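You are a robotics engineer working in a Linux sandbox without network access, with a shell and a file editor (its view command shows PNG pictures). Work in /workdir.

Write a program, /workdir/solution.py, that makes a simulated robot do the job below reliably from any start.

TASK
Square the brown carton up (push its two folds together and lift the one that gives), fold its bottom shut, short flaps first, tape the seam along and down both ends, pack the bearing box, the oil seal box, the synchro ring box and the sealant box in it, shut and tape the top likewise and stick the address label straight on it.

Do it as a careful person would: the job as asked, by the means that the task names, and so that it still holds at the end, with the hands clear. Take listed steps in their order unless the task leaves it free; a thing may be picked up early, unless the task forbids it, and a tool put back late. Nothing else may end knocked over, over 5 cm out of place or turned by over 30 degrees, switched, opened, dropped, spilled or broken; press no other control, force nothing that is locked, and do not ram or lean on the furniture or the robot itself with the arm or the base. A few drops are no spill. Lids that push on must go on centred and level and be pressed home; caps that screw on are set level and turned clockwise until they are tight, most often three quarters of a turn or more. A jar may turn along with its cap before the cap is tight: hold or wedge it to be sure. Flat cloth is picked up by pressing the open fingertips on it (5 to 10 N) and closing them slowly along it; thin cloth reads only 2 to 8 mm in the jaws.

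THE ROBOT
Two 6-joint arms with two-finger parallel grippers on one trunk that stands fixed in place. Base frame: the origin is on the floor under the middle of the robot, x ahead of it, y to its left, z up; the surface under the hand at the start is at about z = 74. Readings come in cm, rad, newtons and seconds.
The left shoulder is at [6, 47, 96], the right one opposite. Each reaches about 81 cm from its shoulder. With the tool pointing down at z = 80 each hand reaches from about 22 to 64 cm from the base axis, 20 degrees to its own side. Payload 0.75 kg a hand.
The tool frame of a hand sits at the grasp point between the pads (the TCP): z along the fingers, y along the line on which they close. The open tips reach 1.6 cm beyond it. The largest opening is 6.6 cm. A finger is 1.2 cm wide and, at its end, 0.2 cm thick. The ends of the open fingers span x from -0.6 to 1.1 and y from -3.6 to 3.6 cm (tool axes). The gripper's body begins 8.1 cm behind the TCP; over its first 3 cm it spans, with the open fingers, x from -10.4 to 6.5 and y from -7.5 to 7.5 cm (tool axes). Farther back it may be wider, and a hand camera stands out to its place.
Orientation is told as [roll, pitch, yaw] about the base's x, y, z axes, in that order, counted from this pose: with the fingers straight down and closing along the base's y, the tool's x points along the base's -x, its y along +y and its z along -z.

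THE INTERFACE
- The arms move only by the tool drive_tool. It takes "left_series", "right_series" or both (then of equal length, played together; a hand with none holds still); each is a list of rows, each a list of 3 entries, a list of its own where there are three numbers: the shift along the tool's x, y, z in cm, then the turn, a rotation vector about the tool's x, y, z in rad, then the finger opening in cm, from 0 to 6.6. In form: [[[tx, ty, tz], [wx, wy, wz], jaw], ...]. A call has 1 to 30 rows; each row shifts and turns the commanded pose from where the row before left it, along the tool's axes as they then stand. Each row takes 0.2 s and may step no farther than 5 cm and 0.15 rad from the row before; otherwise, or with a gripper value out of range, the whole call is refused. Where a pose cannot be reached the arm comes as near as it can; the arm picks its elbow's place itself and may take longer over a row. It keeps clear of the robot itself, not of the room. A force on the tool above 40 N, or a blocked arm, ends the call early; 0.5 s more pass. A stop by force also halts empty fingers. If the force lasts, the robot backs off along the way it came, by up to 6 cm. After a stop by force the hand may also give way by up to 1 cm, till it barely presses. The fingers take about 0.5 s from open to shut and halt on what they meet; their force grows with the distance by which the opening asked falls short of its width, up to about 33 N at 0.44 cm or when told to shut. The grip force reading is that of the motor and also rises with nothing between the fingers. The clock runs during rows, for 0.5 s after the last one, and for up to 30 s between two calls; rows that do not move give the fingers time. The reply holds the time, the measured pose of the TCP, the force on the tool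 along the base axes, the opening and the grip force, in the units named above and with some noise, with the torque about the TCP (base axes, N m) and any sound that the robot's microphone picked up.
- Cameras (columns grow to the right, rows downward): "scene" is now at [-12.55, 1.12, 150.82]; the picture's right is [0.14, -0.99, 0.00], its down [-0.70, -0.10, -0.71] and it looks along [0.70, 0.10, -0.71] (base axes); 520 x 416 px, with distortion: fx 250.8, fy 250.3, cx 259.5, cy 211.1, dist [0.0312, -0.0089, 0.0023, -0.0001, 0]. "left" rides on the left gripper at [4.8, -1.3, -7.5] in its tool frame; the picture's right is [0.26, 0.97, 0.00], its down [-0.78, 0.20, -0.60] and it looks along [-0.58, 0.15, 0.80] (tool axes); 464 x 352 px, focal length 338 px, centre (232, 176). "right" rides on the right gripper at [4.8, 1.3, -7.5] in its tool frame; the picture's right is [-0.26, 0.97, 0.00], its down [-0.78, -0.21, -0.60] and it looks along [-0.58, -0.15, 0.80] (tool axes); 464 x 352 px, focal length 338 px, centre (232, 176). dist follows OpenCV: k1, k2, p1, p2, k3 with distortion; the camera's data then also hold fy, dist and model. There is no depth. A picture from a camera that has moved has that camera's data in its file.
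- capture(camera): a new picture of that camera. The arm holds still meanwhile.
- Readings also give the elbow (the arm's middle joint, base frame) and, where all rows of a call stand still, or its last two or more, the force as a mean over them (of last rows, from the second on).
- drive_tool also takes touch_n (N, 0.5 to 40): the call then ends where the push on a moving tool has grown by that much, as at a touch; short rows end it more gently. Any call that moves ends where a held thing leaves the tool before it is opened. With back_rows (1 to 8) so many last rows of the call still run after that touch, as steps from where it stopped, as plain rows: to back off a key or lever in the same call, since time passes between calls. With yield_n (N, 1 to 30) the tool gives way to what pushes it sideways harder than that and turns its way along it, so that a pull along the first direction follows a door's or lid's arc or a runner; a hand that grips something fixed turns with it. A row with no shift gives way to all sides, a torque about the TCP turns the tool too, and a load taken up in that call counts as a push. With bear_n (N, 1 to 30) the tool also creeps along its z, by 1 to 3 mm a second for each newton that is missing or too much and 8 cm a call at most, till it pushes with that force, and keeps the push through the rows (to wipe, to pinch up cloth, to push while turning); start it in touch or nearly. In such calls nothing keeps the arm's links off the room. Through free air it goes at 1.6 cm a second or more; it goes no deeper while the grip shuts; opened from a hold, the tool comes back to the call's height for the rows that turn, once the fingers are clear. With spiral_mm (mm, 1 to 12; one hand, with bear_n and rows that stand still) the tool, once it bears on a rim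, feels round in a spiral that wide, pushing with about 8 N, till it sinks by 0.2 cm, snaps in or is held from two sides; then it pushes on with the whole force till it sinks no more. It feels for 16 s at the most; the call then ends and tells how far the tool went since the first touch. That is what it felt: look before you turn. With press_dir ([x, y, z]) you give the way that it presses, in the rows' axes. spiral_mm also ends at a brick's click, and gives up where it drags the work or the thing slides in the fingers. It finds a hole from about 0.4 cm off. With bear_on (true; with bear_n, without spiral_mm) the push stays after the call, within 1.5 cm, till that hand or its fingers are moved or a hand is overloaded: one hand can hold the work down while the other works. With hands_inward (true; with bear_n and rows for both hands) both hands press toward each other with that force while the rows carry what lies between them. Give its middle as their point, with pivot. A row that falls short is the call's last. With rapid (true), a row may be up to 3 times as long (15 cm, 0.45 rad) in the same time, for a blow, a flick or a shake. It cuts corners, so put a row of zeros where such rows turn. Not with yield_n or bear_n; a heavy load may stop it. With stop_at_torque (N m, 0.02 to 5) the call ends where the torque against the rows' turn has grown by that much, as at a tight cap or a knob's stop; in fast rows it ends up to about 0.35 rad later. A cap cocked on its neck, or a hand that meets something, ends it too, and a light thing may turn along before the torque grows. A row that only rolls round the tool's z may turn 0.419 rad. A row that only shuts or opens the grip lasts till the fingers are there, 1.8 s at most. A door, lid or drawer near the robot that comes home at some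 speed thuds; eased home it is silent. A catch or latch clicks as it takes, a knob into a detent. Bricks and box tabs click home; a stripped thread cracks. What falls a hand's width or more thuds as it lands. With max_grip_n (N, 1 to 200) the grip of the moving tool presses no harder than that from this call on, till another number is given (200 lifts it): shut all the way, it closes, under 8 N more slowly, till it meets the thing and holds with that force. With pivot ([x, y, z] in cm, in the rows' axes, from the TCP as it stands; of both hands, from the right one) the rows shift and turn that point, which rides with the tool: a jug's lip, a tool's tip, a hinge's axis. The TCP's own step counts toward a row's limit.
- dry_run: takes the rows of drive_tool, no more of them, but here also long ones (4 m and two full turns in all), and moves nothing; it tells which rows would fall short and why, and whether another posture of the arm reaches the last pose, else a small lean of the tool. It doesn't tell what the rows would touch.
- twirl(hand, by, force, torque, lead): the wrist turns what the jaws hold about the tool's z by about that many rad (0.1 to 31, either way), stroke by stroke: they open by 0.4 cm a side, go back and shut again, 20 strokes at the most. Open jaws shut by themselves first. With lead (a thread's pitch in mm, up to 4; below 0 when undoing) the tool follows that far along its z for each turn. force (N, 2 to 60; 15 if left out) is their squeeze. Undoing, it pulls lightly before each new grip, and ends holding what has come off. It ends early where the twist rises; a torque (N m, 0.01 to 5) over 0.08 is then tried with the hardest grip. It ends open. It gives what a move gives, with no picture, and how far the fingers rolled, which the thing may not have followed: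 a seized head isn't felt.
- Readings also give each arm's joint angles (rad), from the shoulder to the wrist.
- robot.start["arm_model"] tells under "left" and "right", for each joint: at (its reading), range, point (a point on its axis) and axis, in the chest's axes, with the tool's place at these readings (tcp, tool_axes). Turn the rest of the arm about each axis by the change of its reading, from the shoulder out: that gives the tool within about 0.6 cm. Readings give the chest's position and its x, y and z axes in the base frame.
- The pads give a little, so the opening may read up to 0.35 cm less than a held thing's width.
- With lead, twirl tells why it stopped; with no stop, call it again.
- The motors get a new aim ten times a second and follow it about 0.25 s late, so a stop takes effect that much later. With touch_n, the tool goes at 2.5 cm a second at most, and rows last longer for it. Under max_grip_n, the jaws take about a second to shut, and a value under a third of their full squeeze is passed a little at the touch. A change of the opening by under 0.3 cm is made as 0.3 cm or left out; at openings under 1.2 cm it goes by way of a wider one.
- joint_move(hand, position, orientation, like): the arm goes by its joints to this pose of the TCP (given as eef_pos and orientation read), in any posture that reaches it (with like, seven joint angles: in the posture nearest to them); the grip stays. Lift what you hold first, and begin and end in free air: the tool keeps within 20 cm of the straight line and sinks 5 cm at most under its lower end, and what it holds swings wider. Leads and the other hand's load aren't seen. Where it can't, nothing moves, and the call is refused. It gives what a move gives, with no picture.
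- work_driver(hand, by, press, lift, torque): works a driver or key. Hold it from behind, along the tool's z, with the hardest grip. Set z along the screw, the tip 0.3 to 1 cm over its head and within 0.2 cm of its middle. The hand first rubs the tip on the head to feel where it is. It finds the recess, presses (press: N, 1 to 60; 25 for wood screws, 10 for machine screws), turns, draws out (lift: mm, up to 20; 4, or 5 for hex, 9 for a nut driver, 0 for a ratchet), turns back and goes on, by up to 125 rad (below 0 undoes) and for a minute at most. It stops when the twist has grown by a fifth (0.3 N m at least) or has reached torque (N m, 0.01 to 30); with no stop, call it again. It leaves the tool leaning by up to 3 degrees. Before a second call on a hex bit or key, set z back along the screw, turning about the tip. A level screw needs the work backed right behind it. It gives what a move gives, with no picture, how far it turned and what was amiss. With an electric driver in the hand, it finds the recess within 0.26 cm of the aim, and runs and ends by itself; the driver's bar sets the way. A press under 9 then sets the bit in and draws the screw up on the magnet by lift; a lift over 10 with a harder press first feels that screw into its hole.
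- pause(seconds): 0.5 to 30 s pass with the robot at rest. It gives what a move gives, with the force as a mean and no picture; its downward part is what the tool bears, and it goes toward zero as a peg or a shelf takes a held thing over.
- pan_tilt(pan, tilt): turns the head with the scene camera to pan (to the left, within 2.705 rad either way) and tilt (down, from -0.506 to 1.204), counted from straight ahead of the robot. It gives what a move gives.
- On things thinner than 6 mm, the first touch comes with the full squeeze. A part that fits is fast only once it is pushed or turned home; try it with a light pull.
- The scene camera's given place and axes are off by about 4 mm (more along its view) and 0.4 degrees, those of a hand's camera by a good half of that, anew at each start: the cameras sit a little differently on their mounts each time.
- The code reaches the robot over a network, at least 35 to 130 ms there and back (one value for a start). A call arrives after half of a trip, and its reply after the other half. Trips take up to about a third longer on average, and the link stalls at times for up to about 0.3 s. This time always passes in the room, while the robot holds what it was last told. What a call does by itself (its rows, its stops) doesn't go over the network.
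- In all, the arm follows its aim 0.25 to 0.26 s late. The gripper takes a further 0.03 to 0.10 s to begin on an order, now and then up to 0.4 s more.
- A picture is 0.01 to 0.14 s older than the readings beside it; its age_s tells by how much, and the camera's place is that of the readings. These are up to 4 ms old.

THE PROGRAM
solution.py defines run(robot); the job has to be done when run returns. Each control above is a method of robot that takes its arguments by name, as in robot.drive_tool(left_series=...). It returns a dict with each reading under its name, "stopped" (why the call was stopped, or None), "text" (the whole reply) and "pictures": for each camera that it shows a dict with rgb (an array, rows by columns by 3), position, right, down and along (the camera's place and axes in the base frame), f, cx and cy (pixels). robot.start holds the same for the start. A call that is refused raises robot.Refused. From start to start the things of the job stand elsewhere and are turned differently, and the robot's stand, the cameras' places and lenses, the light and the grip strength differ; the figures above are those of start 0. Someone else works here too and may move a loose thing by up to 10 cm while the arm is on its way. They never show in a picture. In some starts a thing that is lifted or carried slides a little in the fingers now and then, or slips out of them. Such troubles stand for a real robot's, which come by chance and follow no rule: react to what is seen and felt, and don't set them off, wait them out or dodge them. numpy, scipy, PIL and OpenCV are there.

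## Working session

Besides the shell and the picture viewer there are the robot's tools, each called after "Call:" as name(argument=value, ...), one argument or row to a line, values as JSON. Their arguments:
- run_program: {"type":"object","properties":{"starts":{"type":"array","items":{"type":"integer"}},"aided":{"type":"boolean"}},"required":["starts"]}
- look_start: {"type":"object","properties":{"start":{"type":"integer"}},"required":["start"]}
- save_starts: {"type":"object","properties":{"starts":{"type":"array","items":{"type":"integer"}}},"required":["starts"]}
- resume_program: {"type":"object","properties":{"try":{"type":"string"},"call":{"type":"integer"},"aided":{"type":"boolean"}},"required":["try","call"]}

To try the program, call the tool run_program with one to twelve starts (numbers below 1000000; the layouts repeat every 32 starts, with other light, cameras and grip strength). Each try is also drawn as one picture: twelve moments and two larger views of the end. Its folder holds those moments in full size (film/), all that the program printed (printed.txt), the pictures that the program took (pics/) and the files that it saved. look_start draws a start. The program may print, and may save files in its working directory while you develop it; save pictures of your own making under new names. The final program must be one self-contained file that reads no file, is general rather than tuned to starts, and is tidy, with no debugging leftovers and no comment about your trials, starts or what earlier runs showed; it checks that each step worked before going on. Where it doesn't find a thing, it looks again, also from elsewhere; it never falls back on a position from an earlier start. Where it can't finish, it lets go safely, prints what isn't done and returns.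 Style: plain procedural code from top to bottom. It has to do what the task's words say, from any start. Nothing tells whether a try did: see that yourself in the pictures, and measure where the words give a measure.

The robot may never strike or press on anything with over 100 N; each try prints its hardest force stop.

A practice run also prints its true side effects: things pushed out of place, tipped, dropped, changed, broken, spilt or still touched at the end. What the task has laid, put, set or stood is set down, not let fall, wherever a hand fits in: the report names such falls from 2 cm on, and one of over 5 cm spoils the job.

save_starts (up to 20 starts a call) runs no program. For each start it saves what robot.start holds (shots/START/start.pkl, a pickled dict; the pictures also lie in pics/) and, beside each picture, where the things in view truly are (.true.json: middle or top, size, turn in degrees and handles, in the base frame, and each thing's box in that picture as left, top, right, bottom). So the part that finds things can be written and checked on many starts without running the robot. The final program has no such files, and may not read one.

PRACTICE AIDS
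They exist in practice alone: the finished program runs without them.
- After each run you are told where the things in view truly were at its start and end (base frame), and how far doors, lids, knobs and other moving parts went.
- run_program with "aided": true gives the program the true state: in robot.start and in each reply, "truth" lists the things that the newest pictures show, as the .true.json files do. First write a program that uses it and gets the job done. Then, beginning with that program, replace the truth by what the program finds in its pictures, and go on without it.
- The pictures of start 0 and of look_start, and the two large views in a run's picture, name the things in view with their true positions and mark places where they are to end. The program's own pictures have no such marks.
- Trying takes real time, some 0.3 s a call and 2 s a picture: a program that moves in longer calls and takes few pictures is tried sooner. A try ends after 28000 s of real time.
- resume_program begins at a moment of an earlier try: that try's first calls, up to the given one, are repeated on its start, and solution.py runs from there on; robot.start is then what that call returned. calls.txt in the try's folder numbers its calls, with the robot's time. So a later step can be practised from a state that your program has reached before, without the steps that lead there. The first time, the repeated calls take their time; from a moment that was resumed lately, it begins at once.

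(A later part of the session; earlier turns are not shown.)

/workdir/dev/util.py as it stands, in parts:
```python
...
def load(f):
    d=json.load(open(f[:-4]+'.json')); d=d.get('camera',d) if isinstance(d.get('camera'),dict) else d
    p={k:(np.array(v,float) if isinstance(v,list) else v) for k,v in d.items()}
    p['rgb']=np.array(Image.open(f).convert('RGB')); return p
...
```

View /workdir/pics/a.png

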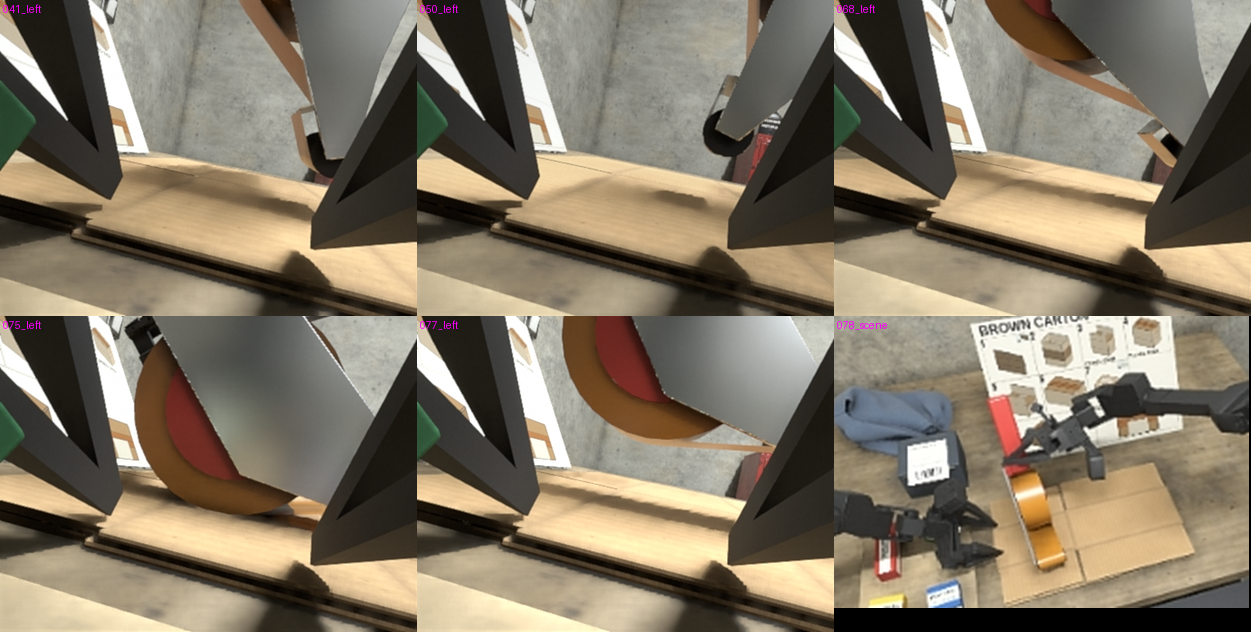

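```bash
cd /workdir; echo ------; cat dev/core.py
```

```text
------
import numpy as np
import cv2
from scipy.spatial.transform import Rotation as Rot

TABLE = 74.0
UP = np.array([0.0, 0.0, 1.0])
TIP = 1.6
DOWN_POSE = np.diag([-1.0, 1.0, -1.0])
HANDS = ('left', 'right')
SHOULDER = {'left': np.array([6.0, 47.0, 96.0]), 'right': np.array([6.0, -47.0, 96.0])}
UPPER, FORE, HAND, ELBOW_KINK = 30.59, 30.0, 20.0, 0.196

state = {}


def vec(*a):
    return np.array(a, float)


def unit(v):
    return np.asarray(v, float) / np.linalg.norm(v)


def turn(axis, angle):
    return Rot.from_rotvec(unit(axis) * angle).as_matrix()


def rotvec(R):
    return Rot.from_matrix(R).as_rotvec()


def heading(a):
    return vec(np.cos(a), np.sin(a), 0.0)


def wrap(a, period=2 * np.pi):
    return (a + period / 2) % period - period / 2


def frame(z, y):
    z = unit(z)
    y = unit(y - z * (np.asarray(y) @ z))
    return np.stack([np.cross(y, z), y, z], 1)


def joints_for(hand, p, R, flip=False):
    w = np.asarray(p) - HAND * R[:, 2] - SHOULDER[hand]
    d = np.linalg.norm(w)
    c = (d * d - UPPER ** 2 - FORE ** 2) / (2 * UPPER * FORE)
    bend = np.arccos(np.clip(c, -1, 1))
    a1 = np.arctan2(w[1], w[0])
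    lean = np.arctan2(np.hypot(w[0], w[1]), w[2]) - np.arctan2(FORE * np.sin(bend), UPPER + FORE * np.cos(bend))
    F = turn(UP, a1) @ turn([0, 1, 0], lean + bend)
    M = F.T @ R
    q6 = np.arccos(np.clip(M[2, 2], -1, 1))
    q5, q7 = np.arctan2(M[1, 2], M[0, 2]), np.arctan2(M[2, 1], -M[2, 0])
    if flip:
        q5, q6, q7 = wrap(q5 + np.pi), -q6, wrap(q7 + np.pi)
    return vec(a1, lean - ELBOW_KINK, bend + ELBOW_KINK, q5, q6, q7, d)


def slack(hand, p, R, flip=False):
    q = joints_for(hand, p, R, flip)
    return min((59.6 - q[6]) / 10, 1.2 - q[1], 3.0 - abs(q[3]), 2.15 - q[4], q[4] + 1.8, 3.0 - abs(q[5]))


def note(reply):
    state['reply'] = reply
    return reply


def measured(hand):
    r = state['reply']
    return np.array(r[hand + '_eef_pos'], float), Rot.from_euler('xyz', r[hand + '_orientation']).as_matrix() @ DOWN_POSE


def force(hand):
    r = state['reply']
    return np.array(r.get(hand + '_mean force', r[hand + '_contact_force']), float)


def gap(hand):
    return state['reply'][hand + '_finger_gap']


def begin(robot):
    state['robot'] = robot
    note(robot.start)
    state['aim'] = {h: measured(h) for h in HANDS}
    state['jaw'] = {h: gap(h) for h in HANDS}


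def drive(poses, **options):
    count = max(len(v) for v in poses.values())
    reply = None
    for first in range(0, count, 30):
        series = {}
        for h, path in poses.items():
            p, R = state['aim'][h]
            rows = []
            for i in range(first, min(count, first + 30)):
                p1, R1, jaw = path[min(i, len(path) - 1)]
                jaw = state['jaw'][h] if jaw is None else float(np.clip(jaw, 0, 6.6))
                rows.append([(R.T @ (p1 - p)).tolist(), rotvec(R.T @ R1).tolist(), jaw])
                p, R, state['jaw'][h] = p1, R1, jaw
            series[h + '_series'] = rows
            state['aim'][h] = (p, R)
        reply = note(state['robot'].drive_tool(**series, **options))
        if 'out of reach' in reply['text']:
            print('OUT OF REACH', [l for l in reply['text'].split('\n') if 'out of reach' in l])
        if reply['stopped']:
            state['aim'] = {h: measured(h) for h in HANDS}
            break
    return reply['stopped']


def line(a, b, n):
    w = rotvec(a[1].T @ b[1])
    return [(a[0] + (b[0] - a[0]) * k / n, a[1] @ Rot.from_rotvec(w * k / n).as_matrix(), b[2]) for k in range(1, n + 1)]


def move(speed=15.0, spin=0.65, **args):
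    goals = {h: args.pop(h) for h in HANDS if h in args}
    goals = {h: [g] if isinstance(g, tuple) else g for h, g in goals.items()}
    last = {h: state['aim'][h] for h in goals}
    poses = {h: [] for h in goals}
    for i in range(max(len(g) for g in goals.values())):
        to = {}
        for h, g in goals.items():
            g = g[min(i, len(g) - 1)]
            to[h] = (last[h][0] if g[0] is None else np.asarray(g[0], float),
                     last[h][1] if len(g) < 2 or g[1] is None else g[1], g[2] if len(g) > 2 else None)
        n = max(max(np.linalg.norm(to[h][0] - last[h][0]) / (0.2 * speed),
                    np.linalg.norm(rotvec(last[h][1].T @ to[h][1])) / (0.2 * spin)) for h in goals)
        for h in goals:
            poses[h] += line(last[h], to[h], max(1, int(np.ceil(n - 1e-6))))
        last = to
    return drive(poses, **args)


def jaws(hand, opening, rows=3, **options):
    return drive({hand: [state['aim'][hand] + (opening,)] * rows}, **options)


def tip_pose(point, R):
    return np.asarray(point, float) - TIP * R[:, 2], R


def tip(hand):
    p, R = measured(hand)
    return p + TIP * R[:, 2]


def look(camera):
    reply = state['robot'].capture(camera=camera)
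    state['seen'] = reply
    return reply['pictures'][camera]

def pose_for(hand, q):
    lean = q[1] + ELBOW_KINK
    S = turn(UP, q[0])
    F = S @ turn([0, 1, 0], q[1] + q[2])
    R = F @ turn(UP, q[3]) @ turn([0, 1, 0], q[4]) @ turn(UP, q[5])
    return SHOULDER[hand] + UPPER * S @ vec(np.sin(lean), 0, np.cos(lean)) + FORE * F[:, 2] + HAND * R[:, 2], R


def joints(hand):
    q = np.array(state['reply'][hand + '_joint angles'])
    sign = -1 if hand == 'left' else 1
    return vec(sign * q[0], q[1], q[3], sign * q[4], q[5], sign * q[6])


def swing(hand, p, R, flip=False):
    q = joints_for(hand, p, R, flip)
    sign = -1 if hand == 'left' else 1
    note(state['robot'].joint_move(hand=hand, position=np.asarray(p, float).tolist(),
                                   orientation=Rot.from_matrix(R @ DOWN_POSE).as_euler('xyz').tolist(),
                                   like=[sign * q[0], q[1], 0.0, q[2], sign * q[3], q[4], sign * q[5]]))
    state['aim'][hand] = (np.asarray(p, float), R)
    return state['reply']['stopped']
```

```bash
cd /workdir; cat dev/dbg.py; echo -----; cat dev/cam.py; cat dev/mk.sh; cat dev/mont.py; ls; ls runs | tail -30
```

```text
np.set_printoptions(precision=2, suppress=True, linewidth=190)
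import pickle, copy, glob, os
DBG = {'n': 0, 'log': {}, 'calls': []}
class Proxy:
    def __init__(s, r): s.r = r; s.start = r.start; s.Refused = r.Refused
    def __getattr__(s, name):
        f = getattr(s.r, name)
        def g(**k):
            if name == 'capture': mark()
            out = f(**k); DBG['n'] += 1
            if name == 'capture': mark()
            DBG['calls'].append((DBG['n'], name, copy.deepcopy(state.get('aim')), {a: b for a, b in k.items() if 'series' not in a}, {a: b for a, b in out.items() if a != 'pictures'}))
            return out
        return g
def snap(force=False):
    pass
def mark(tag=''):
    DBG['log'][DBG['n']] = copy.deepcopy({k: v for k, v in state.items() if k not in ('robot', 'seen')})
    if tag: print('MARK', tag, 'call', DBG['n'])
def rep(tag, *hands):
    r = state['reply']; mark()
    for h in hands or HANDS:
        p, R = measured(h); a, Ra = state['aim'][h]
        print('#%d %s %s tip' % (DBG['n'], tag, h[0]), tip(h).round(1), 'err', (p - a).round(1), np.degrees(rotvec(R @ Ra.T)).round(0), 'F', force(h).round(0), 'gap', gap(h), 'q', np.array(r[h + '_joint angles'])[[3,4,5,6]].round(1), (r['stopped'] or '')[:100])
def truth(cam='scene'):
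    look(cam)
    return {t['name'].replace('brown carton ', ''): t for t in state['seen'].get('truth', [])}
def show(tag='', cam='scene'):
    T = truth(cam); mark()
    print('#%d' % DBG['n'], tag, 'TRUTH', ' '.join('%s=%.0f' % (k.replace(' bottom flap','B').replace(' top flap','T').replace(' wall','W'), t['now']) for k, t in sorted(T.items()) if 'now' in t and (abs(t['now']) > 0.5)), [(T[k].get('top', T[k].get('centre')), T[k].get('yaw'), T[k].get('tilt')) for k in ('inside', 'brown carton', 'red tape gun') if k in T])
    return T
def tilted(hand, az, tilt, roll=0.0):
    z = -UP * np.cos(tilt) + heading(az) * np.sin(tilt)
    return frame(z, heading(az + np.pi / 2)) @ turn(UP, roll)
def dev_begin(robot, frm=None, call=None, real=None):
    begin(Proxy(robot))
    if frm is not None:
        d = glob.glob('/workdir/runs/%03d_*' % frm)[0]
        log = pickle.load(open(d + '/log.pkl', 'rb'))['log']
        state.update(log[call]); DBG["n"] = real or call
        DBG['log'] = {k: v for k, v in log.items() if k <= call}
        if 'left_eef_pos' in robot.start: note(robot.start)
def dev_end():
    mark(); pickle.dump(DBG, open('log.pkl', 'wb'))
def run(robot):
    dev_begin(robot, *FROM)
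    try: main(state["robot"])
    finally: dev_end()
FROM = ()
def settle(hand, p, R, rounds=2, tol=0.25):
    for _ in range(rounds):
        m, Rm = measured(hand)
        if np.linalg.norm(m - p) < tol: break
        a, Ra = state['aim'][hand]
        move(**{hand: (a + (p - m), Ra)}, speed=5)
def touch(hand, d, dist, n=5):
    a, Ra = state['aim'][hand]
    s = move(**{hand: (a + unit(d) * dist, Ra)}, speed=2.5, touch_n=n)
    return s
def nudge(hand, d, speed=4, **k):
    a, Ra = state['aim'][hand]
    return move(**{hand: (a + np.asarray(d, float), Ra)}, speed=speed, **k)
def flat_carton(T):
    t = T['inside']; a = np.radians(t['yaw']); u = heading(a); v = heading(a + np.pi / 2)
    c = vec(t['top'][0], t['top'][1], 74) + 4.5 * v
    return a, u, v, c - 11 * u
def true_carton(T):
    """origin A (fold, mid wall, inner face), axes u (A->B), v (toward top), n (front->back), wall angle"""
    th = None
    for k in ('left wall', 'right wall'):
        if k in T: th = np.radians(T[k]['now'])
    if 'back wall' in T: th = np.radians(180 - T['back wall']['now'])
    if th is None: th = np.pi / 2
    X, Y, Z = np.eye(3); e = vec(np.cos(th), 0, np.sin(th)); ne = vec(-np.sin(th), 0, np.cos(th))
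    mid = {'front': (11 * X - .175 * Z, -X, 5.05), 'right': (22 * X + 7.5 * e - .175 * ne, -e, 4.68), 'back': (11 * X + 15 * e + .175 * Z, X, 5.05), 'left': (7.5 * e + .175 * ne, e, 4.68)}
    m, w = [], []
    for n, (c, ax, d) in mid.items():
        for end, sg in (('bottom', -1), ('top', 1)):
            t = T.get('%s %s flap' % (n, end))
            if t: m += [c + sg * d * Y, c + sg * d * Y - sg * 6 * ax]; w += [vec(*t['pivot']), vec(*t['pivot']) + 6 * vec(*t['axis'])]
        t = T.get(n + ' wall')
        if t: m += [c, c - 6 * Y]; w += [vec(*t['centre']), vec(*t['centre']) + 6 * vec(*t['axis'])]
    m, w = np.array(m), np.array(w)
    R = Rot.align_vectors(w - w.mean(0), m - m.mean(0))[0].as_matrix()
    o = w.mean(0) - R @ m.mean(0)
    res = np.abs(m @ R.T + o - w).max()
    if res > 0.4: print('carton fit', res)
    return o, R, th
def flat_carton(T):
    o, R, th = true_carton(T)
    a = np.arctan2(R[1, 0], R[0, 0])
    return a, heading(a), heading(a + np.pi / 2), vec(o[0], o[1], 74)
def true_gun(T):
    t = T['red tape gun']; G = turn(UP, np.radians(t['yaw']))
    return vec(*t['centre']) + G @ vec(14.15, -5.05, 0), G
def gun_tool(p, G): return (p + G @ state['grip'][0], G @ state['grip'][1])
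def gun_in_hand(T):
    t = T['red tape gun']; p, R = measured('right')
    return (R.T @ (vec(*t['centre']) - p)).round(1), (R.T @ (vec(*t['handles'][0]) - p)).round(1), t['tilt']
def gun_R(t, psi):
    X = -np.cos(psi) * UP + np.sin(psi) * t; Y = -np.sin(psi) * UP - np.cos(psi) * t
    return np.stack([X, Y, np.cross(X, Y)], 1)
def roller():
    p, R = measured('right'); G = R @ state['grip'][1].T
    return p - G @ state['grip'][0]
def take_gun(T):
    p, G = true_gun(T); g = gun_tool(p, G)
    move(right=[(g[0] + 14 * UP, g[1], 5.0), (g[0] + 5 * UP, g[1])]); settle('right', g[0] + 5 * UP, g[1])
    nudge('right', -5.2 * UP); rep('at handle', 'right'); look('right')
    jaws('right', 0, 5); rep('grip', 'right')
    return p, G
def true_grip(T):
    c, h, _ = gun_in_hand(T); Y = vec(0, 1, 0)
    X = unit((c - h) * vec(1, 0, 1)); G = np.stack([X, Y, np.cross(X, Y)], 1)
    o = c + G @ vec(14.15, -5.05, 0)
    state['grip'] = (G.T @ -o, G.T); print('grip', state['grip'][0], 'tau', np.degrees(np.arcsin(X[2])).round())
def true_roller(T):
    t = T['red tape gun']; p, R = measured('right'); Gm = R @ state['grip'][1].T
    d = vec(*t['centre']) - vec(*t['handles'][0])
    G = Rot.align_vectors([d, Gm[:, 1]], [vec(9.3, 1.75, 0), vec(0, 1, 0)], weights=[1, 10])[0].as_matrix()
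    return (vec(*t['centre']) + G @ vec(14.15, -5.05, 0)).round(1)
-----


def project(pic, points):
    d = np.asarray(points, float) - pic['position']
    z = np.maximum(d @ pic['along'], 1e-3)
    x, y = d @ pic['right'] / z, d @ pic['down'] / z
    if 'dist' in pic:
        k1, k2, p1, p2, k3 = pic['dist']
        r2 = np.minimum(x * x + y * y, 3.0)
        s = 1 + r2 * (k1 + r2 * (k2 + r2 * k3))
        x, y = x * s + 2 * p1 * x * y + p2 * (r2 + 2 * x * x), y * s + p1 * (r2 + 2 * y * y) + 2 * p2 * x * y
    return np.stack([pic['cx'] + pic['f'] * x, pic['cy'] + pic.get('fy', pic['f']) * y], -1)


def plan_view(pic, z, box, step):
    xs, ys = np.arange(box[0], box[1], step), np.arange(box[2], box[3], step)
    grid = np.stack(np.broadcast_arrays(xs[:, None], ys[None, :], z), -1)
    uv = project(pic, grid).astype(np.float32)
    return cv2.remap(pic['rgb'], uv[..., 0], uv[..., 1], cv2.INTER_LINEAR), grid
#!/bin/bash
# mk.sh parts... < body   -> solution.py
cd /workdir; { for f in "$@"; do cat dev/$f.py; done; cat; } > solution.py; python3 -m py_compile solution.py && rm -rf __pycache__
import sys,glob
from PIL import Image,ImageDraw
# usage: mont.py cols scale files...   (hand pictures are turned upright with env ROT=1)
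import os
cols=int(sys.argv[1]); sc=float(sys.argv[2]); fs=sys.argv[3:]
ims=[]
crop=os.environ.get('CROP')
for f in fs:
    im=Image.open(f).convert('RGB')
    if os.environ.get('ROT') and ('left' in f or 'right' in f): im=im.rotate(180)
    if crop and ('scene' in f or 'film' in f): im=im.crop(tuple(map(int,crop.split(','))))
    s=sc*(float(os.environ.get('SS',1)) if ('scene' in f or 'film' in f) else 1)
    im=im.resize((int(im.width*s),int(im.height*s)),Image.LANCZOS)
    ImageDraw.Draw(im).text((3,3),os.path.basename(f)[:-4],fill=(255,0,255))
    ims.append(im)
w=max(i.width for i in ims);h=max(i.height for i in ims)
rows=(len(ims)+cols-1)//cols
W=Image.new('RGB',(w*min(cols,len(ims)),h*rows))
for k,im in enumerate(ims): W.paste(im,((k%cols)*w,(k//cols)*h))
W.save(os.environ.get('OUT','/workdir/pics/a.png')); print(W.size)
dev
pics
runs
shots
solution.py
start0
003_start0
004_start0
005_start15
006_start15
007_start15
008_start15
009_start15
010_start8
011_start15
012_start8
013_start8
014_start8
015_start8
016_start15
017_start15
018_start15
019_start15
020_start15
021_start15
022_start15
023_start15
024_start15
025_start15
026_start15
027_start15
```

View /workdir/start0/pics/000_scene.png

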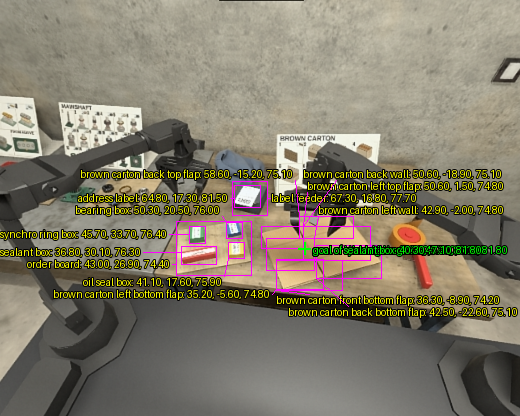

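```bash
cd /workdir; ls pics shots/15/pics; python3 -c "
import json
d=json.load(open('shots/15/pics/000_scene.true.json'))
for t in (d if isinstance(d,list) else d.values()): print(t)
"; cat runs/027_start15/printed.txt | tail -30; ls runs/027_start15
```

```text
pics:
a.png

shots/15/pics:
000_left.json
000_left.png
000_left.true.json
000_right.json
000_right.png
000_right.true.json
000_scene.json
000_scene.png
000_scene.true.json
0.0
[{'name': 'brown carton', 'centre': [42.5, -2.5, 74.2], 'size': [22.0, 10.1, 0.4], 'yaw': -90.0, 'tilt': 0, 'foot_top_z': [74.0, 74.3]}, {'name': 'bearing box', 'centre': [33.5, 17.7, 76.0], 'size': [5.2, 5.2, 2.2], 'yaw': -86.0, 'tilt': 0, 'foot_top_z': [74.9, 77.1], 'box': [203, 197, 220, 214]}, {'name': 'brown carton inside', 'top': [38.0, -2.5, 81.8], 'size': [20.8, 13.8], 'yaw': -90.0}, {'name': 'oil seal box', 'centre': [33.8, 27.3, 75.9], 'size': [5.5, 5.5, 2.0], 'yaw': -95.0, 'tilt': 0, 'foot_top_z': [74.9, 76.9], 'box': [175, 196, 195, 213]}, {'name': 'synchro ring box', 'centre': [47.5, 17.7, 76.4], 'size': [5.6, 5.6, 3.0], 'yaw': -93.0, 'tilt': 0, 'foot_top_z': [74.9, 77.9], 'box': [206, 166, 225, 183]}, {'name': 'sealant box', 'centre': [47.0, 27.3, 76.3], 'size': [11.5, 3.4, 2.8], 'yaw': 2.0, 'tilt': 0, 'foot_top_z': [74.9, 77.7], 'box': [183, 161, 198, 189]}, {'name': 'address label', 'centre': [63.4, 18.0, 81.5], 'size': [7.6, 11.4, 0.0], 'yaw': -90.0, 'tilt': 0, 'foot_top_z': [81.4, 81.6], 'box': [206, 125, 228, 145]}, {'name': 'order board', 'centre': [42.0, 22.5, 74.4], 'size': [20.0, 26.0, 0.9], 'yaw': -90.0, 'tilt': 0, 'foot_top_z': [74.0, 74.9], 'box': [168, 162, 231, 219]}, {'name': 'brown carton left bottom flap', 'centre': [34.0, 1.0, 74.8], 'handles': [[31.0, -1.4, 74.9]], 'moves': 'turns', 'axis': [0.0, -1.0, 0.03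], 'pivot': [37.8, 1.0, 74.8], 'now': 0.0, 'shut_open': [90.0, 0.0], 'box': [238, 197, 279, 216]}, {'name': 'brown carton front bottom flap', 'centre': [33.6, -2.5, 74.2], 'handles': [[30.6, 1.1, 74.2]], 'moves': 'turns', 'axis': [0.0, 1.0, 0.0], 'pivot': [37.4, -2.5, 74.2], 'now': 0.0, 'shut_open': [90.0, 0.0], 'box': [238, 200, 299, 218]}, {'name': 'brown carton back bottom flap', 'centre': [33.6, -17.5, 75.1], 'handles': [[30.6, -21.1, 75.1]], 'moves': 'turns', 'axis': [0.0, -1.0, 0.0], 'pivot': [37.4, -17.5, 75.1], 'now': 0.0, 'shut_open': [90.0, 0.0], 'box': [280, 199, 343, 218]}, {'name': 'brown carton left wall', 'centre': [42.5, 1.0, 74.8], 'moves': 'turns', 'axis': [-1.0, 0.0, 0.0], 'pivot': [42.5, -6.5, 74.9], 'now': 2.0, 'shut_open': [90.0, 0.0], 'box': [239, 177, 280, 198]}, {'name': 'brown carton back wall', 'centre': [42.5, -17.5, 75.1], 'moves': 'turns', 'axis': [-1.0, 0.0, 0.0], 'pivot': [42.5, -28.5, 74.9], 'now': 178.0, 'shut_open': [90.0, 0.0], 'box': [279, 177, 340, 200]}, {'name': 'brown carton left top flap', 'centre': [51.0, 1.0, 74.8], 'handles': [[54.0, 1.0, 74.8]], 'moves': 'turns', 'axis': [0.0, 1.0, -0.03], 'pivot': [47.2, 1.0, 74.8], 'now': 0.0, 'shut_open': [90.0, 0.0], 'box': [241, 163, 278, 178]}, {'name': 'label feeder', 'centre': [66.0, 18.0, 77.7], 'size': [12.0, 11.8, 7.5], 'yaw': -90.0, 'tilt': 0, 'foot_top_z': [74.0, 81.5], 'box': [202, 121, 235, 153]}, {'name': 'brown carton front top flap', 'centre': [51.4, -2.5, 74.2], 'handles': [[54.4, -2.5, 74.2]], 'moves': 'turns', 'axis': [0.0, -1.0, 0.0], 'pivot': [47.6, -2.5, 74.2], 'now': 0.0, 'shut_open': [90.0, 0.0]}]
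#26 pin l tip [42.4  6.3 75. ] err [-0.1 -1.2  1.7] [-1. -4. -3.] F [-4. -0. 15.] gap 6.59 q [ 1.7  1.5  0.7 -2.3] 
-20 [ 0.73  0.51  1.7   1.84  0.71  0.58 44.34]
#28 press r tip [41.2  3.  93.5] err [-0.1  0.3  2. ] [ 2. -2.  1.] F [-2. -1. 10.] gap 2.16 q [1.7 1.9 0.7 0.5] 
#30 roll r tip [37.   2.9 93.1] err [0.6 0.2 1.6] [ 2. -4.  1.] F [8. 5. 5.] gap 2.2 q [1.9 2.1 0.7 0.3] 
#32 up r tip [36.1  2.2 96. ] err [-0.2 -0.4 -2.1] [-2.  3. -0.] F [  0.   1. -12.] gap 2.16 q [1.8 1.9 0.6 0.6] 
-55 [ 0.98  0.51  2.09  2.74  0.87 -0.78 35.31]
#35 press r tip [31.3  2.7 87.3] err [-0.1  0.1  0.9] [-0. -3.  1.] F [-4. -5.  7.] gap 2.16 q [ 2.1  2.8  0.9 -0.9] 
#37 roll r tip [26.8  2.8 86.6] err [0.3 0.1 0.2] [-1. -4.  1.] F [ 4.  6. -4.] gap 2.2 q [ 2.2  2.9  1.  -1. ] 
#39 up r tip [26.6  2.4 91.6] err [ 0.1 -0.3 -1.4] [-1.  2. -1.] F [  2.   5. -13.] gap 2.16 q [ 2.2  2.9  0.8 -0.8] 
-20 [ 0.81  0.42  1.86  2.    0.68  0.44 40.78]
#42 press r tip [36.3  3.  93.5] err [-0.1  0.3  1.9] [ 2. -1.  0.] F [-1.  0.  9.] gap 2.16 q [1.9 2.1 0.7 0.3] 
#44 roll r tip [40.6  3.2 93.4] err [-0.7  0.5  1.9] [ 2. -1.  1.] F [-6. -3.  9.] gap 2.16 q [1.7 1.9 0.7 0.5] 
#46 up r tip [40.7  2.4 95.8] err [-0.6 -0.2 -2.3] [-2.  3.  0.] F [  1.   0. -10.] gap 2.16 q [1.7 1.7 0.7 0.7] 
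10 [ 0.59  0.79  1.2   1.44  0.97  1.47 53.14]
#49 press r tip [49.   2.6 92.4] err [ 0.1 -0.   1.8] [ 1.  2. -1.] F [2. 1. 7.] gap 2.16 q [1.2 1.5 1.  1.4] 
#51 roll r tip [45.2  2.6 91.7] err [ 0.4 -0.   1. ] [ 1.  5. -2.] F [10.  6.  4.] gap 2.2 q [1.4 1.6 0.9 1.4] 
#53 up r tip [44.5  2.4 94.9] err [-0.3 -0.3 -2.4] [-2.  2.  0.] F [  2.   1. -11.] gap 2.16 q [1.4 1.5 0.9 1.5] 
32 [ 0.54  1.02  0.91  1.41  1.15  1.89 56.8 ]
#56 press r tip [50.8  2.6 88. ] err [-0.1 -0.1  1. ] [ 0.  4. -1.] F [-8. -6.  5.] gap 2.16 q [0.9 1.4 1.1 1.9] 
#58 roll r tip [47.3  2.4 87.2] err [ 0.4 -0.2  0.2] [ 0.  5. -2.] F [12.  7.  1.] gap 2.2 q [1.2 1.5 1.1 1.8] 
#60 up r tip [46.6  2.5 91.3] err [-0.3 -0.2 -2.3] [-1.  1.  0.] F [  9.   7. -10.] gap 2.16 q [1.2 1.4 1.1 1.8] 
calls.txt
film
film.png
log.pkl
pics
printed.txt
solution.py
```

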